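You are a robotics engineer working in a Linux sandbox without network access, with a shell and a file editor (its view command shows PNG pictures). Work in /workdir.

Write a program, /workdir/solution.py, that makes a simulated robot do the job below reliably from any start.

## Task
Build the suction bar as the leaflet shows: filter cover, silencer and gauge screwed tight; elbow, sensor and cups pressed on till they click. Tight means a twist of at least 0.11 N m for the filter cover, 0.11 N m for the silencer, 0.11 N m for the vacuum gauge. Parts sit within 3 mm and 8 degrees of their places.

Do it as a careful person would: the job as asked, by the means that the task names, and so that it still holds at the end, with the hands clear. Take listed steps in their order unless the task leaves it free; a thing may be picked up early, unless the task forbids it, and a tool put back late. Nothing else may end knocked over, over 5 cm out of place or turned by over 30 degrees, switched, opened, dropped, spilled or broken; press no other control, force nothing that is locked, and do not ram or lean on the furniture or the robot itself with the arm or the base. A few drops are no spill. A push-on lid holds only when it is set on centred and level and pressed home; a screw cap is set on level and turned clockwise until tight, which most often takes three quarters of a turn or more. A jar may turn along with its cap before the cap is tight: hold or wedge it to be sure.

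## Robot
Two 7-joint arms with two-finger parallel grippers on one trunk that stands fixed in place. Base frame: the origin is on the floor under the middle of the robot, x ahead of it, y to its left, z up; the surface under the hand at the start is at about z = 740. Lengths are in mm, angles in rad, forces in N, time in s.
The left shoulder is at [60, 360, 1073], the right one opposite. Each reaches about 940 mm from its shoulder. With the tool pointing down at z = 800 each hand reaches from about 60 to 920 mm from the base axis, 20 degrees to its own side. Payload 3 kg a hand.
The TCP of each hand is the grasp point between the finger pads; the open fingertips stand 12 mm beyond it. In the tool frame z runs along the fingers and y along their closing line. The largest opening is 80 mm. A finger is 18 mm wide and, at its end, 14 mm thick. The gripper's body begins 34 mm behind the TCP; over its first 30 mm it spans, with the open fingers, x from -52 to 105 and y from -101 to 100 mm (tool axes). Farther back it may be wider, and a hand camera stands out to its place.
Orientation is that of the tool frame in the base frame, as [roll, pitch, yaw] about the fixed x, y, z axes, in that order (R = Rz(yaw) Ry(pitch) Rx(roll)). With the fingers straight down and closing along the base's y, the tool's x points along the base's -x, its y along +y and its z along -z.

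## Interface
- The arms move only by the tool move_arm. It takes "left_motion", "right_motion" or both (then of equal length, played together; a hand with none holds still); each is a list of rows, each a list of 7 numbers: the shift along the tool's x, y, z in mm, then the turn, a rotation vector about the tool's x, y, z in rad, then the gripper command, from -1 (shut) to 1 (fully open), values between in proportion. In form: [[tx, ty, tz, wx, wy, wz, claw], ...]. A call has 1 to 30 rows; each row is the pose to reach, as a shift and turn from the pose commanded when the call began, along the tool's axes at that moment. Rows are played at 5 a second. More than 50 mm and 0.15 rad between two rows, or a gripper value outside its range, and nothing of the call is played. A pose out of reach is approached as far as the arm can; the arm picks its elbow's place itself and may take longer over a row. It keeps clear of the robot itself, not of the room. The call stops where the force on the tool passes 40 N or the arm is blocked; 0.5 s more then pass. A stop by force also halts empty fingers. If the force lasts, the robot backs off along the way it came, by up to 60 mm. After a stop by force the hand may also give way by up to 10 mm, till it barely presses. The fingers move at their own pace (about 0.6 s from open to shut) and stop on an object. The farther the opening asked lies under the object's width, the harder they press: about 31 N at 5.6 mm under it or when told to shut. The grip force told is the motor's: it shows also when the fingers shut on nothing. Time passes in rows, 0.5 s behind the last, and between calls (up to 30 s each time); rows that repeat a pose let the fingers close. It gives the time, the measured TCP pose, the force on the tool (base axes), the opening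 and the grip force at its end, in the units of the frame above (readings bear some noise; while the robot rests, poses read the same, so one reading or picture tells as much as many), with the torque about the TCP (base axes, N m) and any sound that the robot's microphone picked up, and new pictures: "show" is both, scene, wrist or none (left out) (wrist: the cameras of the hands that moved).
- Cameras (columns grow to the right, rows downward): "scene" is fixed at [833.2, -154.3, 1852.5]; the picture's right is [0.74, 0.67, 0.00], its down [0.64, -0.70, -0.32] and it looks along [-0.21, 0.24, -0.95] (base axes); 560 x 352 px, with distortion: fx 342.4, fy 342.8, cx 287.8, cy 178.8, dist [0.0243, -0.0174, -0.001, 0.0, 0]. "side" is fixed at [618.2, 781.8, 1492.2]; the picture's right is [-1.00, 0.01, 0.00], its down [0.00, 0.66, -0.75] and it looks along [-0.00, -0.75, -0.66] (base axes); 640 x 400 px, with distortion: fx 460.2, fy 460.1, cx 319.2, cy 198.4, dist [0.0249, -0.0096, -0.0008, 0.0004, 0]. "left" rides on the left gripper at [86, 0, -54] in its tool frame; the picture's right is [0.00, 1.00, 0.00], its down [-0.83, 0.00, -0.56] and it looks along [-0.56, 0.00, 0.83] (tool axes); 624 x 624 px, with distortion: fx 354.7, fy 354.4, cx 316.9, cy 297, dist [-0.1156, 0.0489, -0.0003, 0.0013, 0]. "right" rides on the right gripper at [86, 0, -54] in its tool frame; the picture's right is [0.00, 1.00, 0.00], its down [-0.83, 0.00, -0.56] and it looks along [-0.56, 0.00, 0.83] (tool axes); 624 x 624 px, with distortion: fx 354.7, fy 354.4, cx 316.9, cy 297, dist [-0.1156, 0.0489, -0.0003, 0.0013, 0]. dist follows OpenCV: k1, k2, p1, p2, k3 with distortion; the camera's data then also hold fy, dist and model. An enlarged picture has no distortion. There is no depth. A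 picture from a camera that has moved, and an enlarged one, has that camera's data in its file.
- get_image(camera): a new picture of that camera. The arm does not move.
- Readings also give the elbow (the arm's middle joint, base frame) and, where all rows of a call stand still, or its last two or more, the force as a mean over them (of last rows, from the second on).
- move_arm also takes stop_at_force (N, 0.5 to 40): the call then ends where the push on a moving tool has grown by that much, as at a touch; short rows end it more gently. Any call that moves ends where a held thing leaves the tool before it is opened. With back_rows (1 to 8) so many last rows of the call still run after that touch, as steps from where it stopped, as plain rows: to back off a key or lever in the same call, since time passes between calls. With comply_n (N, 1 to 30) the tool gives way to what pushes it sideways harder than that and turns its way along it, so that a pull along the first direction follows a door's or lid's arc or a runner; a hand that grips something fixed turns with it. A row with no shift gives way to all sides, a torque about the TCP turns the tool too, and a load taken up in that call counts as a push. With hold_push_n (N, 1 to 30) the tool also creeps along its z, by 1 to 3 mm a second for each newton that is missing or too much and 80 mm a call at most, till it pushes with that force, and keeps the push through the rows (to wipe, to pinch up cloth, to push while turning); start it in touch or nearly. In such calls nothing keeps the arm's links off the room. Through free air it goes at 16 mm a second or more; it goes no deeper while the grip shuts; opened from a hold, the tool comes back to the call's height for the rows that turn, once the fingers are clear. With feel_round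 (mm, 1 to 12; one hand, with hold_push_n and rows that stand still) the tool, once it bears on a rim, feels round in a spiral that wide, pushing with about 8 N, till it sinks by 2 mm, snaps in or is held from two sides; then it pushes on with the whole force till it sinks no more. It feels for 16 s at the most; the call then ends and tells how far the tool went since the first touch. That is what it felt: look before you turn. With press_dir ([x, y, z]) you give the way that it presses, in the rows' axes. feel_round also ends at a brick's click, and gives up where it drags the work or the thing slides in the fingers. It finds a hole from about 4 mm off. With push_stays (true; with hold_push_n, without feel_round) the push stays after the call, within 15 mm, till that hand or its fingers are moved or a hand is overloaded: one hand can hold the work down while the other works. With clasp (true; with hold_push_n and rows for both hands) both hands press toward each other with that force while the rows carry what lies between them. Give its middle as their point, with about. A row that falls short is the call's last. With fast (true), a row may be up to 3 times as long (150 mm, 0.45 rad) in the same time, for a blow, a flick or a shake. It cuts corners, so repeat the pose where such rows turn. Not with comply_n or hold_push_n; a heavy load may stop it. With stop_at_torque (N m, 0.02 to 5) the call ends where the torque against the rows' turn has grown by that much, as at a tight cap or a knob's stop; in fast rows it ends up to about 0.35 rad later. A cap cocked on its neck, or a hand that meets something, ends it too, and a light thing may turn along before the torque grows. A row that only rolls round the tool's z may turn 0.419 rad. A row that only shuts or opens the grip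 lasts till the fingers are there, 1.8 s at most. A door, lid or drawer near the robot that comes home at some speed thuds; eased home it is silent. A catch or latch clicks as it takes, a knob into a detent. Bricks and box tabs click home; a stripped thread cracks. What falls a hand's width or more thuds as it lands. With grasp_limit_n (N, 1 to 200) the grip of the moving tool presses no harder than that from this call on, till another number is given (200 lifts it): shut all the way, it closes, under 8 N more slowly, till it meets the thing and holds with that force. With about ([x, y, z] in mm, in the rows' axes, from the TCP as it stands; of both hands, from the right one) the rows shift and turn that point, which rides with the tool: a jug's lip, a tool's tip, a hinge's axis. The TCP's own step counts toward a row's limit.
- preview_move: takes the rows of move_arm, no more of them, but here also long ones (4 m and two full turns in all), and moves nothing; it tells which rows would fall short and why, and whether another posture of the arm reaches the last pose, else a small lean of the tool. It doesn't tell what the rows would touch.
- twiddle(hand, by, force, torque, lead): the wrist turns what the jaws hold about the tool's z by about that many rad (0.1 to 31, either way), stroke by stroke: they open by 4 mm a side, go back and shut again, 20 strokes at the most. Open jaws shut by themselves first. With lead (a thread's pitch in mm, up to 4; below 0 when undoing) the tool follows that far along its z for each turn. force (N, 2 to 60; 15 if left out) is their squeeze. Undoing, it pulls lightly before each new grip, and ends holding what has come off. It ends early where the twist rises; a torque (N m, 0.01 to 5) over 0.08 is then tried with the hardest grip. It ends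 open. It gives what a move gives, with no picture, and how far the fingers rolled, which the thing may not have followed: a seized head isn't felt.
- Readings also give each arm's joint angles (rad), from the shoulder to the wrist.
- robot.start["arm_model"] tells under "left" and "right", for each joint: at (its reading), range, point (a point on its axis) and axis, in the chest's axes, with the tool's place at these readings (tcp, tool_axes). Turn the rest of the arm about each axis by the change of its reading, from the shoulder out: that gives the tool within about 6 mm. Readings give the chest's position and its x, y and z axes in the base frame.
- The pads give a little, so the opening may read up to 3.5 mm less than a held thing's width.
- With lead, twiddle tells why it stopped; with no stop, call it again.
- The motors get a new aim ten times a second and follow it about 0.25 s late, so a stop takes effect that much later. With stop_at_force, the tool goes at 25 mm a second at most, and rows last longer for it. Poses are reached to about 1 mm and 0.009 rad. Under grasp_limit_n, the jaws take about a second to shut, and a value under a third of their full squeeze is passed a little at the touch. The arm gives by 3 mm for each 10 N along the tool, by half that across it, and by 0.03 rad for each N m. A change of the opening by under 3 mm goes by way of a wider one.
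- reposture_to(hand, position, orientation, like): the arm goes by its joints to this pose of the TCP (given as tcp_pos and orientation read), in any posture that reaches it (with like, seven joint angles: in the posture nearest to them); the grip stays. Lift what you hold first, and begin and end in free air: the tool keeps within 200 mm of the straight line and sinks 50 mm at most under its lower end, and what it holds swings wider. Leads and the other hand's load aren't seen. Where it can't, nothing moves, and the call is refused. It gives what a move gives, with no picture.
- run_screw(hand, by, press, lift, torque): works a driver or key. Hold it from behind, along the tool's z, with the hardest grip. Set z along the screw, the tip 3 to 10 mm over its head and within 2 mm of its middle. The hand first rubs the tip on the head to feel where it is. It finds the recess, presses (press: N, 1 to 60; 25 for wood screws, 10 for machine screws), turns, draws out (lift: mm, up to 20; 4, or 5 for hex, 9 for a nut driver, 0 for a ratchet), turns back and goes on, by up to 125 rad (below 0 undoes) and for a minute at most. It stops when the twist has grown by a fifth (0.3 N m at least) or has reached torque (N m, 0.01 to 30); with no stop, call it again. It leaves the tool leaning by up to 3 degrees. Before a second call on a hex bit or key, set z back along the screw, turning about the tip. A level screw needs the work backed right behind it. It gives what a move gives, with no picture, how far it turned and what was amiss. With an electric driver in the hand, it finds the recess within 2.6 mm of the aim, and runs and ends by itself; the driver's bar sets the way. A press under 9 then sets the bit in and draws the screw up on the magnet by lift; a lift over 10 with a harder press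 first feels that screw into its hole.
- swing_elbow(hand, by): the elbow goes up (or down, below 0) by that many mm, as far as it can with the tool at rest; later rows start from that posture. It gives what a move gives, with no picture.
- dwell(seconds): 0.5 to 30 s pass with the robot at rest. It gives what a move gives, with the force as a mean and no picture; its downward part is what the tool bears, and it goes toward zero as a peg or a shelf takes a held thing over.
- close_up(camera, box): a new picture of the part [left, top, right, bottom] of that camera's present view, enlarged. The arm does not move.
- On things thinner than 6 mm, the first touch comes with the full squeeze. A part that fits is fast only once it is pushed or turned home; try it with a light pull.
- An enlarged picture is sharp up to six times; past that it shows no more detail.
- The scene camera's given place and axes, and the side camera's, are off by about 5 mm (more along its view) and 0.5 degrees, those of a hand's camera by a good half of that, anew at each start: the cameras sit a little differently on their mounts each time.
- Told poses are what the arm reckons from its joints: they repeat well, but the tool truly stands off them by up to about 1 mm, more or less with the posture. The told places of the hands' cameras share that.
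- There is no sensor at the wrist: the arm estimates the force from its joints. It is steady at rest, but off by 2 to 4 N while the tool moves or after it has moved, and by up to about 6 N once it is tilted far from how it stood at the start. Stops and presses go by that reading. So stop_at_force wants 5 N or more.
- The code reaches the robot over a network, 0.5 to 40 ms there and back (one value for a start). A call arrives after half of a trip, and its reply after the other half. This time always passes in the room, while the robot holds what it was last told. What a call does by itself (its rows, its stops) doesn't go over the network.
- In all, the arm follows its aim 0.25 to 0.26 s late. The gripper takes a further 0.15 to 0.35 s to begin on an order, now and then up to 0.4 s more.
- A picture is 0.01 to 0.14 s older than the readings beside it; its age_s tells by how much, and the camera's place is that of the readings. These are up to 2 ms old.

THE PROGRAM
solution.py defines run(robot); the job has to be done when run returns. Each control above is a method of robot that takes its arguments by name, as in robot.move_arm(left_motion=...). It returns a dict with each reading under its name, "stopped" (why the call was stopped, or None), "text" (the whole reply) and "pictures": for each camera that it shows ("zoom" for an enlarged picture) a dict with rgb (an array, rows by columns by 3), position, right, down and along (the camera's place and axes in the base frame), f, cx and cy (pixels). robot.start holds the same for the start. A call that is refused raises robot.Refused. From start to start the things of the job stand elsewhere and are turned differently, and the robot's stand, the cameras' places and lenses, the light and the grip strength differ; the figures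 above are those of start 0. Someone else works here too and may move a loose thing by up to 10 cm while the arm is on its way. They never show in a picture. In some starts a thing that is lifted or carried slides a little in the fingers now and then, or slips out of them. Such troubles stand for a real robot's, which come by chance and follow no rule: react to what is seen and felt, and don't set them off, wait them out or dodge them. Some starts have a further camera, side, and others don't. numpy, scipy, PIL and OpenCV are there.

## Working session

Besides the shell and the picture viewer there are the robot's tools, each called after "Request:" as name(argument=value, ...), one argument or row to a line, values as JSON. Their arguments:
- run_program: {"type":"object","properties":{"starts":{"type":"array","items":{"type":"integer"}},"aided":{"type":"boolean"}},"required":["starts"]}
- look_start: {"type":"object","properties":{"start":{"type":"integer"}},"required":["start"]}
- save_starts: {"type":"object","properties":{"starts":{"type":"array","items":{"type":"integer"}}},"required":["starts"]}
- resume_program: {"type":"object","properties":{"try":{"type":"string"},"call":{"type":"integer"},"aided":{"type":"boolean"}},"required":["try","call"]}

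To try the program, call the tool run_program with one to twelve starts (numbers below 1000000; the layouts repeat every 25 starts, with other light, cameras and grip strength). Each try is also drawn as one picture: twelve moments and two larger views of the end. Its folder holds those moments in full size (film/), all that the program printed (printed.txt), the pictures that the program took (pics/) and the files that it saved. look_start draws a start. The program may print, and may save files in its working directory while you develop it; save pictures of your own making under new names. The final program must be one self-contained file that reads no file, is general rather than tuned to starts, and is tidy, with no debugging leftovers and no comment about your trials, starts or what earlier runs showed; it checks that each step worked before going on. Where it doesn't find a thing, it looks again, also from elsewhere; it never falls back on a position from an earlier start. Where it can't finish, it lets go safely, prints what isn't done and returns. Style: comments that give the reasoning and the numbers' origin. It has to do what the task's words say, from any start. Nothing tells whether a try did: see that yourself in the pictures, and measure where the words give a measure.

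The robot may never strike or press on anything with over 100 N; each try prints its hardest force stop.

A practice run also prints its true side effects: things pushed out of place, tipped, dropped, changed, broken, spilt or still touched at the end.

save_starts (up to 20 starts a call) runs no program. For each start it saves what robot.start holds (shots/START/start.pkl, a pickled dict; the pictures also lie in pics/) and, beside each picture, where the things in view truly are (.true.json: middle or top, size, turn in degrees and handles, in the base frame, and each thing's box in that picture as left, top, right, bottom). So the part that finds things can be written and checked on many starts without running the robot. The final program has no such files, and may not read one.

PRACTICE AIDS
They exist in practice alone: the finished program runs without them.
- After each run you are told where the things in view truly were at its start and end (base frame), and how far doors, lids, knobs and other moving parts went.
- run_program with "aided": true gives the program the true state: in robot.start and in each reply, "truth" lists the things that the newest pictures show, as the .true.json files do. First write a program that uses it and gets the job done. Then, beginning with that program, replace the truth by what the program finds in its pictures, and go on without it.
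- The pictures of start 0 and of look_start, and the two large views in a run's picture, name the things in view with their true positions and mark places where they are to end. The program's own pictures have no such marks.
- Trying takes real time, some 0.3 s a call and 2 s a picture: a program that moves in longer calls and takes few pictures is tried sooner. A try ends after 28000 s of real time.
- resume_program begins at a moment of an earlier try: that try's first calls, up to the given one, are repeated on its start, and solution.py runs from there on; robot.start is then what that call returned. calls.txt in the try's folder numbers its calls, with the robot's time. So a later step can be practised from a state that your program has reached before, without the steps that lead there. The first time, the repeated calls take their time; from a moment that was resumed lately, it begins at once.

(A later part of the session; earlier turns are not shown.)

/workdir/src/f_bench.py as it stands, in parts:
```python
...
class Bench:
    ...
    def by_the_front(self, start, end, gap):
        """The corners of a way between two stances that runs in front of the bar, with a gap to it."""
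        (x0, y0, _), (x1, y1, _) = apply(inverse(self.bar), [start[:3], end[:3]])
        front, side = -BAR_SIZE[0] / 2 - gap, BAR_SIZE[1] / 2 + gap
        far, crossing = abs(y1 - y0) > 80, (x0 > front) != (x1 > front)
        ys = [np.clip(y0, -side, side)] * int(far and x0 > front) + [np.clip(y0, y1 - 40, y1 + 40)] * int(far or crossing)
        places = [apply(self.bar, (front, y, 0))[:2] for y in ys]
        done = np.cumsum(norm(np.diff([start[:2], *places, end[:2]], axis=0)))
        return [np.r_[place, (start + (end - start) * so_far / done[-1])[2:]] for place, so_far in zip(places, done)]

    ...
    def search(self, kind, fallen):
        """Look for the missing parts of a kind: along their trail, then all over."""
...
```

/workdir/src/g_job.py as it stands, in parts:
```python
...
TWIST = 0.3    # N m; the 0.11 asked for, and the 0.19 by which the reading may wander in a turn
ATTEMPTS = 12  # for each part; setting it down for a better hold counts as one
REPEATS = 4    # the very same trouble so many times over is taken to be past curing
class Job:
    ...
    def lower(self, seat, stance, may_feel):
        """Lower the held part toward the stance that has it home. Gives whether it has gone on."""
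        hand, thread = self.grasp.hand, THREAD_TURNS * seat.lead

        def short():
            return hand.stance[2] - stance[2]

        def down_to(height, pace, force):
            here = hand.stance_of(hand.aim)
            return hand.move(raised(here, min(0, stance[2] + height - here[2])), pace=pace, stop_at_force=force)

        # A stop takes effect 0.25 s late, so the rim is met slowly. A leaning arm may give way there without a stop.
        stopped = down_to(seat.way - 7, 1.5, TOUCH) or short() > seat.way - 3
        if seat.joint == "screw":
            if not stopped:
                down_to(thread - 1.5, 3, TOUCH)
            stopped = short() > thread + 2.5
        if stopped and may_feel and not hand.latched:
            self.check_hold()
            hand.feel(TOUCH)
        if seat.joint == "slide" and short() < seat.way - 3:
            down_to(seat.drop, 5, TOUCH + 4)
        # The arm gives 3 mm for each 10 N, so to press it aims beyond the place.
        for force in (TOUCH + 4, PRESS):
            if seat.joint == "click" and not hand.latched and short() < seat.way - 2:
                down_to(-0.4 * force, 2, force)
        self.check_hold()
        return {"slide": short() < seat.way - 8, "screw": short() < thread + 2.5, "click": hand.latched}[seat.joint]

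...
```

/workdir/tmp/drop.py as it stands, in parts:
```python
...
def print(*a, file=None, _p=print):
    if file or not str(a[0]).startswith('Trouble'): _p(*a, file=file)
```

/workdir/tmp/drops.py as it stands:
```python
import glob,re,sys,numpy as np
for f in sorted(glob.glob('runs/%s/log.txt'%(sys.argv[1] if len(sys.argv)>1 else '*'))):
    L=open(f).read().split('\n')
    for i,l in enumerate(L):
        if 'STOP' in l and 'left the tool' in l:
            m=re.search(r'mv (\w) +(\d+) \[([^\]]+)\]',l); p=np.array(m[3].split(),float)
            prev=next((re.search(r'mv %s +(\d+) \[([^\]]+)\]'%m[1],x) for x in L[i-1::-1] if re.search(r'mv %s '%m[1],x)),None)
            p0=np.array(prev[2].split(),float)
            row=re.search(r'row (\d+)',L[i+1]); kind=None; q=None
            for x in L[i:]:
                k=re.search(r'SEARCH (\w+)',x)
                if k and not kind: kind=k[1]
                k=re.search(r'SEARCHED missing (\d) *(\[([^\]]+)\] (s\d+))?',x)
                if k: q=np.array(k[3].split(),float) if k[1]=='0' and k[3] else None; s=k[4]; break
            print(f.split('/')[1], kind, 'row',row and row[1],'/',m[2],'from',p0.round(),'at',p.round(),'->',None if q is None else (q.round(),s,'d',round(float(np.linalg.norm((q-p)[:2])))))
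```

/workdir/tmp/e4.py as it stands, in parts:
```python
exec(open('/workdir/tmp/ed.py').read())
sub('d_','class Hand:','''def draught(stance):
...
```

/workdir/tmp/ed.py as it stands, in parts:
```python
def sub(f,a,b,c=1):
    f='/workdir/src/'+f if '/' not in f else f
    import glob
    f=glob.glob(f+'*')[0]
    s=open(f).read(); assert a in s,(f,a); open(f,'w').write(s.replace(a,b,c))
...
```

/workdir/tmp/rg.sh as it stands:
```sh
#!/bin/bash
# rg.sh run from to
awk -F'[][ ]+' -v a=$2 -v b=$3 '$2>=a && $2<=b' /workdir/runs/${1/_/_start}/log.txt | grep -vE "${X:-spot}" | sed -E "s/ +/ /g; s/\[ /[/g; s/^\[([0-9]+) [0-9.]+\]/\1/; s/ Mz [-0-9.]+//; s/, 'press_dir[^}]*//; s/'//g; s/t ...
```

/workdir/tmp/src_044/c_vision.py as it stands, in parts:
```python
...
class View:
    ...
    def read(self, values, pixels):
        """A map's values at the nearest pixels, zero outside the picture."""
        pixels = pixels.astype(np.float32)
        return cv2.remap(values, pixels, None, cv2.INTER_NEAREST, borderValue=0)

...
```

```bash
cd /workdir; python tmp/sum.py '045*'; python tmp/drops.py '045*' | sed 's/array//; s/  */ /g' | cut -c1-170; grep -n "STOP" runs/045_start206/log.txt | grep -v "changed by as much" | cut -c1-260 | head; grep -h "TROUBLE it is not in" runs/045*/log.txt
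```

```text
045_206 snaps 6 [506  881] END cpu 197 MB 418 49:T 60:I-spri0.53 62:R-spring0.50 78:R-spring0.50 198:B0.66 327:feel 329:B0.67 333:feel 394:feel 446:B0.67 468:feel 484:down 500:feel
045_227 snaps 6 [517  842] END cpu 189 MB 410 78:ERR-R-spring[0.5 -0.8 2.6] 254:R-silencer0.11 254:T 264:I-sile0.72 418:feel 450:STOP(the held thing left the tool) 450:T 463:I-cup0.86 495:down
045_233 snaps 6 [485  781] END cpu 146 MB 397 81:ERR-R-spring[0.8 -0.4 3.6] 89:ERR-H-spring[-0.1 0.5 -3.8] 390:feel 462:down
045_234 snaps 6 [481  759] END cpu 149 MB 411 61:R-spring0.54 182:B0.66 459:down
045_235 snaps 6 [505  839] END cpu 161 MB 413 129:T 141:I-bush0.69 324:B0.67 483:down
045_236 snaps 6 [552  956] END cpu 225 MB 418 28:ERR-R-spring[-0.4 -0.2 2.8] 58:S-springT0.51 60:R-spring0.53 371:feel 410:feel 424:B0.67 442:STOP(the held thing left the tool) 442:T 456:I-cup0.84 468:down 478:I-cup0.85 509:down 515:ERR-R-cup[-0.2 -2.9 -0.6] 519:T 532:I-cup0.82
045_237 snaps 6 [484  787] END cpu 144 MB 415 183:B0.67 461:down
045_238 snaps 6 [481  768] END cpu 133 MB 410 83:ERR-H-spring[-1.1 0.8 -3.4] 368:feel 442:feel 458:down
045_start227 cup row 11 / 19 from [ 763. -241. 809.] at [711. -26. 840.] -> (([ 718., -138., 765.]), 's64', 'd', 112)
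045_start236 cup row 13 / 21 from [ 750. -322. 808.] at [711. -18. 839.] -> (([670., -70., 757.]), 's180', 'd', 67)
318:[260  472.3]      mv l 22 [787.5 131.3 807. ] yaw -2.81 F [-0.4  0.2 -0.4] J3 -0.36  Mz -0.14 w 34.2 26.2 {'stop_at_torque': 0.3} STOP  the torque grew by the amount asked 
320:[262  473.3]      mv l 21 [787.6 131.4 807. ] yaw -2.91 F [ 0.4  0.1 -1.1] J3 -0.34  Mz -0.05 w 33.9 25.5 {'stop_at_torque': 0.3} STOP  the torque grew by the amount asked 
363:[301  542.5]      mv l 30 [788.   49.6 809.8] yaw -2.04 F [-1.9  1.5 -0.5] J3 -0.36  Mz 0.08 w 29.3 26.9 {'stop_at_torque': 0.3} STOP  the torque grew by the amount asked 
365:[303  543.6]      mv l 30 [788.   50.  810.2] yaw -2.30 F [-0.8  0.7 -0.4] J3 -0.32  Mz 0.02 w 29.0 26.1 {'stop_at_torque': 0.3} STOP  the torque grew by the amount asked 
367:[305  544.6]      mv l 30 [787.8  49.8 810.2] yaw -2.42 F [-1.6  0.3 -0.2] J3 -0.30  Mz 0.03 w 29.6 26.9 {'stop_at_torque': 0.3} STOP  the torque grew by the amount asked 
392:[327  577.9]      mv r 2 [788.7 -33.1 809.7] yaw -1.39 F [-13.5  -7.4   3.6] J3 0.05  Mz -0.04 w 38.9 39.1 {'hold_push_n': 10.0, 'feel_round': 3, 'press_dir': [-0.0025004565438672298, 1.2867270211760342e-19, 0.9999968738536494]} STOP  the force on the tool
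398:[333  591.0]      mv r 2 [788.9 -33.3 809.4] yaw -1.38 F [-10.9  -6.2   4.2] J3 0.06  Mz 0.16 w 38.9 39.8 {'hold_push_n': 10.0, 'feel_round': 3, 'press_dir': [-0.0006562224365424747, 9.489747693407961e-20, 0.9999997846860337]} STOP  the force on the tool p
439:[373  662.5]      mv r 22 [788.5 -32.5 803.6] yaw -1.50 F [-1.  -1.2  0.4] J3 0.19  Mz -0.26 w 38.9 26.8 {'stop_at_torque': 0.3} STOP  the torque grew by the amount asked 
441:[375  663.5]      mv r 21 [788.4 -33.3 803.5] yaw -1.58 F [ 1.4 -3.5 -0.5] J3 0.18  Mz -0.2 w 39.1 26.6 {'stop_at_torque': 0.3} STOP  the torque grew by the amount asked 
463:[394  693.8]      mv r 2 [ 789.3 -100.8  803.4] yaw -3.13 F [ 1.1 -1.6 -0.7] J3 -0.04  Mz -0.17 w 29.0 39.5 {'hold_push_n': 10.0, 'feel_round': 3, 'press_dir': [-0.0019982697152229247, 3.9207524422933376e-19, 0.9999980034570789]} STOP  it sank and bears ag
[ 49  102.8] TROUBLE it is not in the fingers, which are 0 mm apart
[129  234.9] TROUBLE it is not in the fingers, which are 0 mm apart
[519  880.8] TROUBLE it is not in the fingers, which are 0 mm apart
```

```bash
cd /workdir && W=190 tmp/rg.sh 045_206 311 345; echo ---; W=170 tmp/rg.sh 045_206 42 50;  W=170 tmp/rg.sh 045_206 60 60; echo ---; W=170 tmp/rg.sh 045_235 123 129; W=170 tmp/rg.sh 045_235 141 141; echo ---; W=170 tmp/rg.sh 045_236 506 520;  W=170 tmp/rg.sh 045_236 532 532
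```

```text
311 SEATED silencer True q 0.82 [-0.9 -0.6 0.2] tilt 0.2 
311 == SEAT 12 gauge
311 PLAN right cost 4.3 [635.7 -130. 774.8] [140. 0.] w 40+14 uplean 0
312 mv l 14 [559.7 480.2 983.1] yaw -2.08 F [0.3 -0.6 0.2] J3 -0.67 w 37.1 0.0 
313 swing l [559.9 480.2 983.2] J3 -0.67 w 37.1 0.0 
314 mv r 11 [635.6 -129.9 828.1] yaw -0.70 F [-1. -1.2 -0.6] J3 0.17 w 53.9 0.1 
315 RELOC gauge 0.78 [636.1 -129.9 764.1] [0.4 0.1 1.3 0. -0. 2.5] 
316 mv r 1 [636.5 -130.8 825.2] yaw -0.70 F [-0.9 -1.5 -0.1] J3 0.17 w 53.9 0.1 
317 mv r 1 [635.7 -130.6 782.8] yaw -0.70 F [-1. -1.8 -0.7] J3 0.15 w 53.9 0.2 {@force: 10.0} 
318 mv r 2 [635.9 -131. 779.5] yaw -0.70 F [-0.2 -1.4 -1.5] J3 0.15 w 53.9 0.2 {@force: 10.0} 
319 mv r 1 [635.9 -131. 779.7] yaw -0.70 F [0.8 -0.2 -0.3] J3 0.15 w 38.9 39.4 
320 mv r 2 [635.8 -131.7 804.5] yaw -0.70 F [0.4 -1.2 -1.7] J3 0.15 w 38.9 39.6 
321 mv r 13 [789.5 -32.3 824.1] yaw -1.38 F [0.6 -1.8 -1.8] J3 0.04 w 38.9 39.2 
322 LBAR q 0.69 [0.2 0.1 -0.3 -0.2 0.1 0.1]
323 HELD gauge tool d [0.1 -0.6 -0.2] swing -0.1 q 0.87 1s 
324 mv r 1 [788.9 -33.4 819. ] yaw -1.38 F [0.3 -1.3 -0.8] J3 0.04 w 38.9 40.0 
325 mv r 8 [788.6 -33.1 809.8] yaw -1.38 F [-0.5 -1.3 1.6] J3 0.04 w 38.6 39.0 {@force: 10.0} 
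326 mv r 1 [788.6 -33.1 809.8] yaw -1.38 F [-3.1 -2.5 6.4] J3 0.04 w 38.6 38.7 {@force: 10.0} 
327 mv r 2 [788.7 -33.1 809.7] yaw -1.39 F [-13.5 -7.4 3.6] J3 0.05 w 38.9 39.1 {hold_push_n: 10.0, feel_round: 3} STOP the force on the tool passed its limit at 46 N (the readings are from 
328 mv r 4 [790. -32.6 824.6] yaw -1.38 F [0.8 -1.5 -0.8] J3 0.05 w 38.9 39.1 {@force: 25.0} 
329 LBAR q 0.67 [-0. 0. -0.1 -0.2 0.1 0.1]
330 HELD gauge tool d [-0. -0.1 0.3] swing -0.1 q 0.87 1s 
331 mv r 1 [789.2 -32.7 818.1] yaw -1.38 F [-0.1 -2.5 -1.8] J3 0.05 w 38.9 39.5 
332 mv r 8 [789.2 -33.1 813.9] yaw -1.38 F [0.4 -1.5 -0.6] J3 0.05 w 38.9 39.6 {@force: 10.0} STOP F 
333 mv r 2 [788.9 -33.3 809.4] yaw -1.38 F [-10.9 -6.2 4.2] J3 0.06 w 38.9 39.8 {hold_push_n: 10.0, feel_round: 3} STOP the force on the tool passed its limit at 42 N (the readings are from 
333 SET foot-home [-0.1 -0.2 5. ] [101. 0.]
334 mv r 1 [788.9 -33.3 809.5] yaw -1.38 F [0.2 -1.4 0.2] J3 0.06 w 47.0 0.0 
335 mv r 1 [789.6 -31.6 807. ] yaw -1.38 F [1.1 -0.9 0.1] J3 0.06 w 47.0 0.1 
336 mv r 1 [788.4 -31.9 806.9] yaw -1.38 F [-7.8 -4.1 1.2] J3 0.06 w 39.7 12.3 {grasp_limit_n: 15} 
337 mv r 6 [789.9 -33. 806.4] yaw 2.75 F [-5.6 -5.5 1.4] J3 -0.19 w 39.4 12.0 
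338 mv r 1 [789.8 -33.1 806.4] yaw 2.75 F [0.3 -1.1 -0.1] J3 -0.19 w 47.6 0.0 
339 mv r 6 [789.3 -31.7 806.9] yaw -1.38 F [0.6 0. 0.4] J3 0.10 w 47.6 0.2 
340 mv r 1 [788.5 -31.8 806.2] yaw -1.38 F [-4.7 -2.7 2.1] J3 0.10 w 39.4 11.7 {grasp_limit_n: 15} 
341 mv r 6 [790. -33.1 805.5] yaw 2.74 F [-1.4 -3.1 0.9] J3 -0.16 w 39.4 12.2 
342 mv r 1 [790.1 -33.1 805.6] yaw 2.74 F [0.8 -0.2 0.4] J3 -0.16 w 47.3 0.1 
343 mv r 6 [789.9 -32.3 806.2] yaw -1.37 F [-0.1 -0.3 -0.4] J3 0.13 w 47.3 0.0 
344 mv r 1 [788.4 -32.1 805.8] yaw -1.38 F [-8.2 -3.8 0.4] J3 0.13 w 39.4 12.7 {grasp_limit_n: 15} 
345 mv r 6 [789.1 -33.2 805.1] yaw 2.75 F [-6.3 -4.9 1. ] J3 -0.13 w 39.4 12.5 
---
42 SEATED spring True q 0.59 [-0.6 -0.6 0.8] tilt 0.2 TRUE d [0.1 -0.4 -0.3] tilt 0 vs 0
42 == SEAT 1 spring
42 PLAN left cost 1.9 [741.4 412.2 771.9] [-0. -16.] w 16+14 uplean -16
43 mv l 10 [740.5 412.5 825.1] yaw 3.14 F [0.6 1.5 -1. ] J3 -0.22 w 30.7 0.0 
44 RELOC spring 0.60 [741.7 411.9 762.1] [0.3 -0.4 -0.3 -0. -0. 43.2] TRUE d [-0.7 0.1 0.9] tilt 0 vs 0
45 mv l 1 [740.9 412.5 820.4] yaw 3.14 F [-0.2 1.4 0.3] J3 -0.22 w 30.7 0.0 
46 mv l 1 [741. 411.8 778.2] yaw 3.14 F [0.5 0.5 0.8] J3 -0.19 w 30.7 0.1 {@force: 10.0} 
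47 mv l 2 [740.9 411.9 775.4] yaw 3.14 F [0. 0.2 0.1] J3 -0.19 w 30.7 0.0 {@force: 10.0} 
48 mv l 1 [740.8 411.8 775.3] yaw 3.14 F [-0.2 -0.1 0.3] J3 -0.19 w 15.7 39.6 
49 mv l 2 [740.9 411.6 799.7] yaw 3.14 F [-0.2 0.5 -0.3] J3 -0.21 w 0.0 31.0 
49 TROUBLE it is not in the fingers, which are 0 mm apart
50 mv l 1 [740.9 411.6 799.8] yaw 3.14 F [-0.5 -0.1 -0.4] J3 -0.21 w 22.9 0.1 {grasp_limit_n: 200} 
60 IDENT spring 0.53 [740.8 412.1 763.1] s1 29s TRUE d [0.2 -0.1 -0.1] tilt 0 vs 1
60 SEARCHED missing 0 [740.8 412.1 763.1] s1 TRUE d [0.2 -0.1 -0.1] tilt 0 vs 1
60 == SEAT 1 spring
60 PLAN left cost 2.2 [740.8 412.2 772.6] [20. -16.] w 16+14 uplean -16
---
123 mv l 8 [854.5 307.9 813.9] yaw -0.00 F [0.8 0. 0.3] J3 -0.06 w 34.0 0.1 
124 RELOC bush 0.86 [856.8 307.3 755.7] [1. -0.6 -0.4 -0. 0. 0.7] TRUE d [0.2 -0.3 1.3] tilt 0 vs 0
125 mv l 1 [855.4 307.3 808.8] yaw -0.00 F [0.2 -0.9 1.9] J3 -0.06 w 34.0 0.2 
126 mv l 1 [855.1 307.2 767.1] yaw -0.00 F [1.2 -0.7 1.5] J3 -0.04 w 34.0 0.0 {@force: 10.0} 
127 mv l 2 [854.9 307.3 762.6] yaw -0.00 F [0.4 -0.2 2.7] J3 -0.04 w 34.0 0.1 {@force: 10.0} 
128 mv l 1 [854.9 307.4 763.8] yaw -0.00 F [0.1 -0.6 2.1] J3 -0.04 w 19.3 28.9 
129 mv l 2 [855. 307.1 788.3] yaw -0.00 F [-0.2 0.2 0. ] J3 -0.04 w 0.0 22.9 
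129 TROUBLE it is not in the fingers, which are 0 mm apart
141 IDENT bush 0.69 [857. 306.8 756. ] s0 17s TRUE d [0. 0.2 1. ] tilt 0 vs 0
141 SEARCHED missing 0 [857. 306.8 756. ] s0 TRUE d [0. 0.2 1. ] tilt 0 vs 0
141 == SEAT 6 bush
141 PLAN left cost 3.9 [857. 306.8 760. ] [-10. -22.] w 20+14 uplean -22
---
506 HELD cup tool d [-0.3 -0.2 0.2] swing -0.2 q 0.91 1s TRUE d [-0.1 -0.7 0.5] tilt 0 vs 0
507 mv r 22 [701.3 -10.5 826.9] yaw -2.69 F [-1.5 0.7 -0.2] J3 -0.41 w 49.3 31.7 
508 mv r 1 [701.7 -10.7 782.8] yaw -2.70 F [-1.7 0. -0.9] J3 -0.41 w 49.3 31.3 {@force: 10.0} 
509 mv r 5 [701.5 -10.5 777.4] yaw -2.70 F [-1.9 0.8 0. ] J3 -0.40 w 49.3 31.7 {@force: 7.0} STOP F 
509 DOWN [702. -10.4 757.5] s0 [25.4 0. ]
510 mv r 1 [701.5 -10.5 777.4] yaw -2.70 F [-1.5 0.8 0. ] J3 -0.40 w 59.4 0.1 {grasp_limit_n: 200} 
511 mv r 3 [701.2 -11. 817.1] yaw -2.70 F [-2.2 1.8 0.1] J3 -0.41 w 59.4 0.0 
511 == SEAT 18 cup
511 PLAN left cost 0.2 [702. -10.4 773. ] [-150. 6.] w 52+14 uplean 6
512 mv r 16 [558.2 -480. 983.7] yaw 2.85 F [-1.6 2. 0.3] J3 -0.96 w 59.4 0.0 
513 swing r [558.5 -479.8 983.6] J3 -0.96 w 59.4 0.1 
514 mv l 15 [702.3 -11.4 825.9] yaw 0.53 F [-1.3 -0.1 1.9] J3 0.48 w 65.8 0.0 
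515 RELOC cup 0.91 [701.2 -11.1 757.6] [-0.7 -0.7 0.1 0.1 0.1 120.2] TRUE d [-0.2 -2.9 -0.6] tilt 0 vs 0
516 mv l 1 [700.8 -10.5 822. ] yaw 0.53 F [0.4 -1.1 1.8] J3 0.47 w 65.8 0.1 
517 mv l 1 [700.5 -10.8 779.2] yaw 0.53 F [-1.4 -1.9 1.2] J3 0.45 w 65.8 0.2 {@force: 10.0} 
518 mv l 2 [700.9 -10.8 776.3] yaw 0.53 F [-1.4 -1.4 1.2] J3 0.44 w 65.8 0.1 {@force: 10.0} 
519 mv l 1 [700.9 -10.7 776.2] yaw 0.53 F [-1.7 -1.4 1. ] J3 0.44 w 0.0 26.1 
519 TROUBLE it is not in the fingers, which are 0 mm apart
520 mv l 1 [700.9 -10.7 776.2] yaw 0.53 F [-1.8 -1. 1. ] J3 0.44 w 59.1 0.1 {grasp_limit_n: 200} 
532 IDENT cup 0.82 [698.4 -75. 757. ] s0 17s TRUE d [-0.4 1. 0. ] tilt 0 vs 0
532 SEARCHED missing 0 [698.4 -75. 757. ] s0 TRUE d [-0.4 1. 0. ] tilt 0 vs 0
532 == SEAT 18 cup
532 PLAN left cost 0.2 [698.4 -75.1 772.5] [-30. -8.] w 52+14 uplean -8
```

```bash
cd /workdir && cat > tmp/sets.py <<'EOF'
import glob,re,sys,numpy as np,collections
D=collections.defaultdict(list); F=collections.defaultdict(list)
for f in sorted(glob.glob('runs/0[34]*/log.txt')):
    k=None; last=None
    for l in open(f):
        m=re.search(r'== SEAT \d+ (\w+)',l)
        if m: k=m[1]
        m=re.search(r'mv \w +\d+ \[([^\]]+)\]',l)
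        if m:
            z=float(m[1].split()[2])
            if 'feel_round' in l: F[k].append((round(last-z,1),re.search(r'STOP +(.{0,26})',l)[1] if 'STOP' in l else ''))
            last=z
        m=re.search(r'SET foot-home \[([^\]]+)\]',l)
        if m: D[k].append(float(m[1].split()[2]))
for k,v in D.items(): print(k,len(v),np.percentile(v,[0,5,50,95,100]).round(1))
for k in ('cover','silencer','gauge','bush','spring','filter','cartridge'): print(k,F[k])
for k in ('sensor','elbow','cup'): print(k,collections.Counter(s for _,s in F[k]))
EOF
python tmp/sets.py | cut -c1-900
```

```text
spring 184 [10.5 11.1 12.  12.6 13.4]
bush 184 [0.6 1.1 1.8 2.5 2.9]
filter 94 [-0.1  0.3  3.3  5.6  6.2]
ejector 46 [0.  0.2 0.8 1.4 1.5]
silencer 40 [4.1 4.3 5.  6.5 6.9]
gauge 39 [3.  3.7 5.  5.4 5.5]
sensor 39 [-1.2 -0.6  0.7  1.5  1.7]
elbow 40 [-1.1 -0.7  0.2  0.9  1.1]
cup 155 [-2.9 -0.4  0.3  1.4  1.9]
cover []
silencer [(3.6, 'it sank and bears again, o'), (2.8, 'it sank and bears again, o'), (2.7, 'it sank and bears again, o'), (3.5, 'it sank and bears again, o')]
gauge [(0.1, 'it sank and bears again, o'), (0.1, 'it sank and bears again, o'), (0.4, 'it sank and bears again, o'), (0.1, 'the force on the tool pass'), (4.5, 'the force on the tool pass')]
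bush [(26.2, 'it sank and bears again, o')]
spring []
filter [(4.5, 'it sank and bears again, o'), (3.6, 'it sank and bears again, o'), (4.2, 'it sank and bears again, o')]
cartridge []
sensor Counter({'it sank and bears again, o': 26})
elbow Counter({'it sank and bears again, o': 5})
cup Counter({'it sank and bears again, o': 12})
```

```bash
cd /workdir && python - <<'EOF'
exec(open('tmp/ed.py').read())
sub('g_', 'short() > thread + 2.5', 'short() > STARTED')
sub('g_', 'short() < thread + 2.5', 'short() < STARTED')
sub('g_', 'ATTEMPTS = 12', '''STARTED = 7.0  # a screw part is about 5 mm short of its place once on its thread, and 9 mm on the spigot's rim
ATTEMPTS = 12''')
sub('f_', '''        ys = [np.clip(y0, -side, side)] * int(far and x0 > front) + [np.clip(y0, y1 - 40, y1 + 40)] * int(far or crossing)
''', '''        ys = [np.clip(y0, -side, side)] * int(far and x0 > front)
        ys += [np.clip(y0, y1 - 40, y1 + 40)] * int(far or crossing)
''')
EOF
./mk.sh && python tmp/lint.py | grep -v arity; cat src/a_geom.py | sed -n 1,60p;  sed -n 110,240p src/e_plan.py
```

```text
2055 lines
foreign attrs ['Refused', 'as_matrix', 'as_rotvec', 'close_up', 'get_image', 'move_arm', 'normal', 'query', 'start', 'swing_elbow', 'x']
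"""Builds the suction bar.

Everything is found by matching edge models of the kit to the pictures of the hand cameras.
Each part is measured before it is gripped, again in the fingers over its seat, and once more
after it has been let go. A part that is not where it should be is searched for, stood up again
if it has fallen, and fitted anew. Lengths are in mm, angles in rad, forces in N.
"""
import copy
import itertools
from collections import Counter
from dataclasses import dataclass, replace
from functools import cached_property
from operator import itemgetter

import cv2
import numpy as np
from scipy.optimize import least_squares
from scipy.spatial import KDTree
from scipy.spatial.distance import cdist
from scipy.spatial.transform import Rotation

UP = np.array([0.0, 0.0, 1.0])
FIRST, SECOND = itemgetter(0), itemgetter(1)


class Trouble(Exception):
    """A step did not give what it should; the message says what was seen or felt."""


# ------------------------------------------------------------------ geometry

def pose(position=(0, 0, 0), turn=(0, 0, 0)):
    """4 x 4 transform from a position and a rotation vector or matrix."""
    T = np.eye(4)
    turn = np.array(turn, float)
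    T[:3, :3] = turn if turn.ndim == 2 else Rotation.from_rotvec(turn).as_matrix()
    T[:3, 3] = position
    return T


def apply(T, points):
    return np.asarray(points, float) @ T[:3, :3].T + T[:3, 3]


def inverse(T):
    return np.linalg.inv(T)


def spin(angle):
    return pose(turn=angle * UP)


def turn_about(point, turn):
    return pose(point, turn) @ pose(-point)


def rotvec(T):
    return Rotation.from_matrix(T[:3, :3]).as_rotvec()


def square_pinches(kind, T):
    """Where the pads meet a part at T squarely: (cost, width, point, headings that all hold it alike)."""
    on_end = abs(T[2, 2]) > 0.97
    for rank, pinch in enumerate([*kind.pinches, Pinch(kind.height / 2, kind.height, UP)]):
        across = np.cross(T[:3, 2], UP) if pinch.line is None else T[:3, :3] @ pinch.line
        point = apply(T, pinch.height * UP) + pinch.middle * across
        if abs(across[2]) < 0.25 and (T[2, 2] < 0.97 or pinch.height >= kind.height / 2):
            families = [around(36)] if on_end and pinch.line is None else bearing(across) + [[-np.pi / 2], [np.pi / 2]]
            for headings, aside in itertools.product(families, [0] if on_end else [0, -5, 5]):
                yield rank + abs(aside) / 2, pinch.width, point + aside * np.cross(across, UP), headings


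def rough_pinches(kind, T):
    """The same for jaws that close on a part from any side, which serves to get it out of a tight place."""
    for heading in around(24):
        across = spin(heading)[:3, 1]
        reach = (apply(T, kind.shape.cloud) - kind.middle(T)) @ across
        yield 20, np.ptp(reach), kind.middle(T) + across * (reach.min() + reach.max()) / 2, [heading]


def grasps_of(hands, part, obstacles, rough=False):
    """The grasps of a part that the hands have the reach and the room for."""
    kind, obstacles, grasps = part.kind, obstacles.around(part), []
    ways = [(square_pinches, part.T)] + [(rough_pinches, part.T)] * rough
    if kind.reversible and part.upset:
        ways.append((square_pinches, part.T @ pose(kind.height * UP, (np.pi, 0, 0))))
    for pinches, T in ways:
        square = pinches is square_pinches
        for (cost, width, point, headings), lean in itertools.product(pinches(kind, T), LEANS):
            rise = max(0, kind.lowest(T) + headroom(lean) - point[2])
            stances = np.array([(*point + rise * UP, heading, lean) for heading in headings])
            held = inverse(tool_pose(stances[0])) @ T
            x, y, z = apply(held, kind.shape.cloud).T
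            # The pads have to get down past the part's widest place without their ends, 18 mm wide and
            # 12 mm beyond the TCP, meeting a shoulder of it, and the gripper's body has to clear it.
            shoulder = (np.abs(x) < 9.5) & (np.abs(y) > width / 2 + 1.5) & (z < 12.5)
            if rise > headroom(lean) - 4.5 or shoulder.any() or z.min() < -31:
                continue
            for hand in hands:
                for more, opening in ((0, width + APPROACH), (8, width + PLAY)):
                    total, stance = easiest(hand, [(cost + more, stances)], opening, obstacles, hand.stance)
                    if stance is not None:
                        grasps.append(Grasp(hand, part, total, stances, held, width, square, opening))
                        break
    return grasps


def best_grasp(grasps, destination, obstacles):
    """Of a part's grasps, the one that best suits both taking it and setting it down at a destination; or None."""
    best, limit = None, np.inf
    for grasp in sorted(grasps, key=lambda grasp: grasp.cost):
        if grasp.cost < limit:
            more, there = easiest(grasp.hand, destination(grasp), grasp.width + PLAY, obstacles, grasp.hand.stance)
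            if grasp.cost + more < limit:
                best, limit = (grasp, there), grasp.cost + more
    if best is None:
        return None
    grasp, there = best
    _, stance = easiest(grasp.hand, [(0, grasp.stances)], grasp.opening, obstacles.around(grasp.part), there)
    held = inverse(tool_pose(stance)) @ tool_pose(grasp.stance) @ grasp.held
    return replace(grasp, cost=limit, stances=stance[None], held=held)


def upright_lean(held):
    """The lean at which a held part is upright."""
    return np.arctan2(held[0, 2], -held[2, 2])


def placings(kind, held, goal, headings=around(36)):
    """Stances that have a held part stand upright at goal; a round one may have any of the headings."""
    lean = upright_lean(held)
    if kind.period:
        turn = bearing(goal[:3, 0]) - bearing(tool_axes((0, 0, 0, 0, lean)) @ held[:3, 0])
        headings = turn + np.arange(0, 6, kind.period)
    stances = np.array([(*goal[:3, 3], heading, lean) for heading in headings])
    stances[:, :3] -= tool_axes(stances) @ (held[:3, 3] - PINCH * UP)
    return stances


def onto_seat(seat, bar):
    """A destination: for a grasp, the (cost, stances) that put its part on a seat."""
    def choices(grasp):
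        held, most = grasp.held, 0.07 if seat.joint == "screw" else 1.1  # a screw's axis has to be the tool's
        if grasp.square and abs(held[1, 2]) < 0.2 and abs(upright_lean(held)) < most:
            yield 0, placings(seat.kind, held, bar @ pose((*seat.at, seat.home + seat.drop)))
    return choices


def onto_table(goal):
    """A destination: the table, with the part resting there about as the part goal does."""
    kind, leans = goal.kind, np.array(sorted(span(1.05, 0.03), key=abs))
    axes = tool_axes(np.outer(leans, (0, 0, 0, 0, 1)))
    level = 2 if goal.upset == 1 else 0  # an axis of the part that tells its heading
    headings = bearing(goal.T[:3, level]) + (span(0.2, 0.2) if kind.period or level else around(18))
    # Let go at up to 14 degrees, every part falls back on its foot or side.
    # Onto its side it falls from twice that, but for the gauge with its narrow rim.
    allowances = [(0, 0.02), (2, 0.12), (6, 0.24)] + [(12, 0.48)] * (goal.upset == 1 and kind is not GAUGE)

    def choices(grasp):
        turns = axes @ grasp.held[:3, :3]
        if kind.period:
            tilts = np.arccos(np.clip(turns[:, 2] @ goal.T[2, :3], -1, 1))
        else:
            tilts = np.abs(np.arccos(np.clip(turns[:, 2, 2], -1, 1)) - slant(goal.T))
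        for cost, allowed in allowances if grasp.square or goal.upset == grasp.part.upset else ():
            for i in np.flatnonzero(tilts < allowed)[:1]:
                stances = np.array([(0, 0, 0, heading - bearing(turns[i, :, level]), leans[i]) for heading in headings])
                height = -kind.lowest(tool_pose(stances[0]) @ grasp.held)
                stances[:, :3] = goal.middle - tool_axes(stances) @ (kind.middle(grasp.held) - PINCH * UP)
                stances[:, 2] = kind.lowest(goal.T) + max(height, headroom(leans[i]))
                if height > headroom(leans[i]) - 3:
                    yield cost, stances
    return choices


def longest_stroke(hand, stance, opening, obstacles):
    """First and last heading of the longest clockwise turn that the open hand has room for."""
    headings = stance[3] - hand.roll(stance) - span(ROLL_RANGE - 0.1, 0.05)
    gap = obstacles.clearance(np.array([(*stance[:3], heading, 0) for heading in headings]), opening)
    for need in (5, 3, 1):
        runs = [list(run) for free, run in itertools.groupby(range(len(gap)), lambda i: gap[i] > need) if free]
        run = max(runs, key=len, default=[])
        if len(run) > 25:
            return headings[run[0]], headings[run[-1]]
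    raise Trouble("there is no room to turn the hand")
```

```bash
cd /workdir && sed -n 60,250p src/a_geom.py; sed -n 1,75p src/b_models.py
```

```text
def bearing(v):
    return np.arctan2(v[..., 1], v[..., 0])


def slant(T):
    """Angle between a pose's z axis and the vertical."""
    return float(np.arccos(np.clip(T[2, 2], -1, 1)))


def wrap(angle, period=2 * np.pi):
    return (angle + period / 2) % period - period / 2


def norm(v):
    return np.linalg.norm(v, axis=-1)


def around(count):
    return np.arange(count) * 2 * np.pi / count


def span(half, step):
    return np.arange(-int(half / step), int(half / step) + 1) * float(step)


def grid(*axes):
    return np.stack(np.meshgrid(*axes, indexing="ij"), -1).reshape(-1, len(axes)).astype(float)


def circle(r, z, at=(0, 0), angles=np.linspace(0, 2 * np.pi, 73)):
    angles = np.asarray(angles, float)
    return np.c_[at[0] + r * np.cos(angles), at[1] + r * np.sin(angles), z + 0 * angles]


def along(line, step):
    """Points about step apart on a polyline, and its directions there."""
    legs = np.diff(line, axis=0)
    lengths = norm(legs)
    ends = np.cumsum(lengths)
    count = max(2, int(ends[-1] / step))
    way = (np.arange(count) + 0.5) * ends[-1] / count
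    leg = np.searchsorted(ends, way)
    directions = legs[leg] / lengths[leg, None]
    return np.asarray(line)[leg + 1] - directions * (ends[leg] - way)[:, None], directions


class Shape:
    """A thing as a camera sees it: edges to look for, and solids that hide edges."""

    def __init__(self, wires=(), walls=(), cones=(), boxes=()):
        self.wires = list(wires)  # polyline and radius: 0 is a sharp edge, more a rounded one
        self.walls = list(walls)  # upright cones whose outline shows: x, y, z0, r0, z1, r1
        self.cones = list(cones)  # solid, given like walls and with the radius of a bore
        self.boxes = list(boxes)  # solid: lowest corner, highest corner

    def __add__(self, other):
        return Shape(self.wires + other.wires, self.walls + other.walls,
                     self.cones + other.cones, self.boxes + other.boxes)

    def edges(self, eye, step):
        """Points about step apart on the edges that show from eye, and their directions."""
        edges = []
        for line, radius in self.wires:
            points, directions = along(line, step)
            aside = np.cross(directions, eye - points)
            aside /= norm(aside)[:, None] + 1e-9
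            edges += [(points + r * aside, directions) for r in {-radius, radius}]
        for x, y, z0, r0, z1, r1 in self.walls:
            # The outline runs where the line of sight grazes the cone.
            toward = eye[:2] - (x, y)
            cosine = (r0 + (r1 - r0) * (eye[2] - z0) / (z1 - z0)) / (norm(toward) + 1e-9)
            if abs(cosine) < 1:
                angles = bearing(toward) + np.arccos(cosine) * np.array([-1, 1])
                edges += [along(line, step) for line in
                          zip(circle(r0, z0, (x, y), angles), circle(r1, z1, (x, y), angles))]
        points, directions = (np.vstack(column) for column in zip(*edges))
        shown = ~self.hides(points, eye, -0.15)
        return points[shown], directions[shown]

    def hides(self, points, eye, grow):
        """Which points have one of the solids, grown by so much, between them and eye."""
        ray = eye - points
        ray[np.abs(ray) < 1e-9] = 1e-9
        hidden = np.zeros(len(points), bool)
        for low, high in self.boxes:
            a = (np.subtract(low, grow) - points) / ray
            b = (np.add(high, grow) - points) / ray
            hidden |= np.minimum(a, b).max(1).clip(0) < np.maximum(a, b).min(1).clip(None, 1)
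        for x, y, z0, r0, z1, r1, bore in self.cones:
            a = (z0 - grow - points[:, 2]) / ray[:, 2]
            b = (z1 + grow - points[:, 2]) / ray[:, 2]
            t0, t1 = np.minimum(a, b).clip(0), np.maximum(a, b).clip(None, 1)
            # Between the end planes, (distance from the axis)^2 - radius^2 is a parabola in t.
            slope = (r1 - r0) / (z1 - z0)
            r, dr = r0 + grow + slope * (points[:, 2] - z0), slope * ray[:, 2]
            off = points[:, :2] - (x, y)
            A = (ray[:, :2] ** 2).sum(1) - dr ** 2
            B = (ray[:, :2] * off).sum(1) - r * dr
            C = (off ** 2).sum(1) - r ** 2
            t = np.array([t0, t1, np.clip(-B / np.maximum(A, 1e-9), t0, t1)])
            through = norm(off + t[:2, :, None] * ray[:, :2]).max(0) < bore - grow
            hidden |= (t0 < t1) & ((A * t * t + 2 * B * t + C).min(0) < 0) & ~through
        return hidden

    @cached_property
    def cloud(self):
        """Points about 5 mm apart all over the thing, for keeping clear of it."""
        points = []
        for line, radius in self.wires:
            core, directions = along(line, 5)
            ways = np.r_[np.eye(3), -np.eye(3)] if radius else [UP]
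            points += [core + radius * np.cross(directions, way) for way in ways]
        for x, y, z0, r0, z1, r1 in {*(cone[:6] for cone in self.cones), *self.walls}:
            angles = around(4 * max(3, int(max(r0, r1) / 3)))
            points += [circle(r0 + t * (r1 - r0), z0 + t * (z1 - z0), (x, y), angles)
                       for t in np.linspace(0, 1, 2 + int((z1 - z0) / 7))]
        for low, high in self.boxes:
            sides = [np.linspace(a, b, 2 + int((b - a) / 10)) for a, b in zip(low, high)]
            points.append(grid(sides[0], sides[1], high[2:]))
        return np.vstack(points)


def wire(line, radius=0.0):
    return Shape(wires=[(np.array(line, float), radius)])


def turned(*profile, rings, at=(0, 0), bore=0.0):
    """A turned body from its (radius, height) profile; rings numbers the corners that show."""
    cones = [(*at, z0, r0, z1, r1, bore) for (r0, z0), (r1, z1) in zip(profile, profile[1:]) if z1 > z0]
    return Shape(wires=[(circle(*profile[i], at), 0.0) for i in rings], cones=cones,
                 walls=[cone[:6] for cone in cones if cone[4] - cone[2] > 3.5])


def rings(*circles):
    """Sharp round edges about the axis, each given by radius and height."""
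    return Shape(wires=[(circle(r, z), 0.0) for r, z in circles])


class Coil(Shape):
    """A wound wire that passes the given heights turn by turn. From afar only its outline counts."""

    def __init__(self, r, wire_r, heights):
        turns = np.linspace(0, len(heights) - 1, 12 * len(heights) - 11)
        line = circle(r, np.interp(turns, range(len(heights)), heights), angles=2 * np.pi * turns)
        super().__init__(wires=[(line[:13], wire_r), (line[-13:], wire_r)],
                         walls=[(0, 0, heights[0], r + 0.8 * wire_r, heights[-1], r + 0.8 * wire_r)],
                         cones=[(0, 0, 0, r - wire_r, heights[-2], r - wire_r, 0)])
        self.whole, self.beads, self.wire_r = wire(line, wire_r), along(line, wire_r)[0], wire_r
        self.tube = turned((r + wire_r / 2, heights[1]), (r + wire_r / 2, heights[-2]), rings=[], bore=r - wire_r / 2)

    def edges(self, eye, step):
        if step > 1.5 * self.wire_r:
            return super().edges(eye, step)
        points, directions = self.whole.edges(eye, step)
        # Where turns lie before turns, edges match nearly anywhere, so only every fourth point counts.
        inner = self.tube.hides(points, eye, 0) | self.tube.hides(points, 2 * points - eye, 0)
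        counted = ~inner | (np.arange(len(points)) % 4 == 0)
        points, directions = points[counted], directions[counted]
        sight = (eye - points) / norm(eye - points)[:, None]
        ahead = sight @ self.beads.T - (sight * points).sum(1)[:, None]
        aside = cdist(points, self.beads, "sqeuclidean") - ahead ** 2
        shown = ~((ahead > 0) & (aside < (0.9 * self.wire_r) ** 2)).any(1)
        return points[shown], directions[shown]


def rectangle(half_x, half_y, z, at=(0, 0)):
    return [(at[0] + i * half_x, at[1] + j * half_y, z)
            for i, j in ((-1, -1), (1, -1), (1, 1), (-1, 1), (-1, -1))]


def hexagon(r, z, at):
    return wire(circle(r, z, at, np.linspace(0, 2 * np.pi, 7)))


def block(half_x, half_y, z0, z1, at=(0, 0)):
    return Shape(boxes=[((at[0] - half_x, at[1] - half_y, z0), (at[0] + half_x, at[1] + half_y, z1))])


def rounded_block(half_x, half_y, height, r):
    """A block on z = 0 whose twelve edges are rounded with radius r."""
    x, y = half_x - r, half_y - r
    low, high = rectangle(x, y, r), rectangle(x, y, height - r)
    solid = block(half_x, y, r, height - r) + block(x, half_y, r, height - r) + block(x, y, 0, height)
    return sum((wire(line, r) for line in (low, high, *zip(low[:4], high[:4]))), solid)


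# ---------------------------------------------------------------- the things
# Sizes are those of the kit, in mm, measured in enlarged pictures. A part's frame has its
# origin in the middle of its foot. The bar's lies on the table under its middle, with x from
# the row of ports to the row of stems and y toward the air port.

TABLE = 740.0  # height of the table as the task gives it; the bar's pose refines it
TRAY = 8.0     # thickness of the trays

STEMS = [(24, 90.5 * (1.5 - i)) for i in range(4)]  # "4 x 90.5" is printed on the bar
AIR_PORT, FILTER_PORT, EJECTOR_PORT, GAUGE_PORT, SENSOR_PORT = (
    (-22, y) for y in (150, 82, 0, -82, -150))
BAR_SIZE, STEM_TOP = (100, 360, 30), 93
BAR = sum(
    (turned((4.96, 34), (4.96, 91.65), (3.63, STEM_TOP), at=at, rings=[1, 2]) + hexagon(11.1, 34, at)
     for at in STEMS),
    rounded_block(BAR_SIZE[0] / 2, BAR_SIZE[1] / 2, BAR_SIZE[2], 2)
    + turned((4, 30), (4, 40), (3, 41), at=AIR_PORT, rings=[0, 1, 2])
    + turned((14.1, 30), (14.1, 38.5), (4, 40), (4, 53), (3, 54), at=FILTER_PORT, rings=[3, 4])
    + turned((10.8, 30), (10.8, 47), (9.8, 48), at=EJECTOR_PORT, rings=[1])
    + turned((5, 33), (5, 42), (4, 44), at=GAUGE_PORT, rings=[2]) + hexagon(8.06, 33, GAUGE_PORT)
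    + wire(rectangle(14.36, 18.3, 36.65, SENSOR_PORT)) + wire(rectangle(14.36, 18.3, 30, SENSOR_PORT))
    + block(14.36, 18.3, 30, 36.65, SENSOR_PORT)
    + block(17, 13, 0, 7, (0, 193)) + block(17, 13, 0, 7, (0, -193)))  # the brackets that hold it down


def leaflet_shape():
    """The lines of the leaflet: an A3 board that leans back by 30 degrees, with two rows of five panels."""
    lines = [[(0, y, 14), (0, y, 277)] for y in np.linspace(-201.3, 201.3, 6)]
    lines += [[(0, -210, z), (0, 210, z)] for z in (6, 145, 277, 303)]
    return sum((wire(apply(LEAFLET_LEAN, line)) for line in lines), Shape())


LEAFLET_LEAN = pose(turn=(0, np.radians(30), 0))
LEAFLET = leaflet_shape()

# The outline of the two black pads of an open hand as its camera sees them, in the tool's frame.
PADS = sum((wire(np.multiply(line, (1, sign, 1))) for sign in (-1, 1) for line in (
    [(8.85, 41, 10.1), (8.85, 49.35, 10.1), (8.85, 49.35, -4.9)],
    [(8.85, 48.45, -4.9), (-8.85, 48.45, -4.9), (-8.85, 40, -4.9), (-8.85, 40, 1)])), Shape())

# Hue in degrees, and ranges of saturation and brightness. All are taken relative to the table,
# which takes out a camera's cast and exposure.
COLOURS = {
    "red": (2, (0.35, 1), (0.15, 1.3)),
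    "orange": (24, (0.3, 1), (0.35, 1.8)),
    "brass": (41, (0.22, 0.8), (0.2, 1.8)),
    "yellow": (53, (0.45, 1), (0.35, 1.7)),
    "blue": (219, (0.4, 1), (0.2, 1.4)),
    "pale blue": (212, (0.12, 0.34), (0.3, 1.1)),
    "black": (None, (0, 0.2), (0.01, 0.3)),
    "grey": (None, (0, 0.12), (0.4, 1.1)),
    "steel": (None, (0, 0.13), (0.25, 1.8)),
    "white": (None, (0, 0.11), (0.55, 2.0)),
    "dark": (None, (0, 1), (0.01, 0.6)),
}


def side(colour, r, *heights, where="side"):
    """A patch of colour on the side of a round part that faces the camera; a neck does not show from above."""
    return colour, where, np.vstack([circle(r, z, angles=(-0.7, 0, 0.7)) for z in heights])


def face(colour, r, z, where="top"):
    """A ring of colour that shows from the part's top, from its foot, or always."""
    return colour, where, circle(r, z, angles=around(6))


def tipped(*degrees):
    """What points up, in a part's frame, when it is tipped about its y axis by each of the angles."""
    return [(np.sin(angle), 0, np.cos(angle)) for angle in np.radians(degrees)]


@dataclass
class Pinch:
    """A place where the pads can hold a part."""
```

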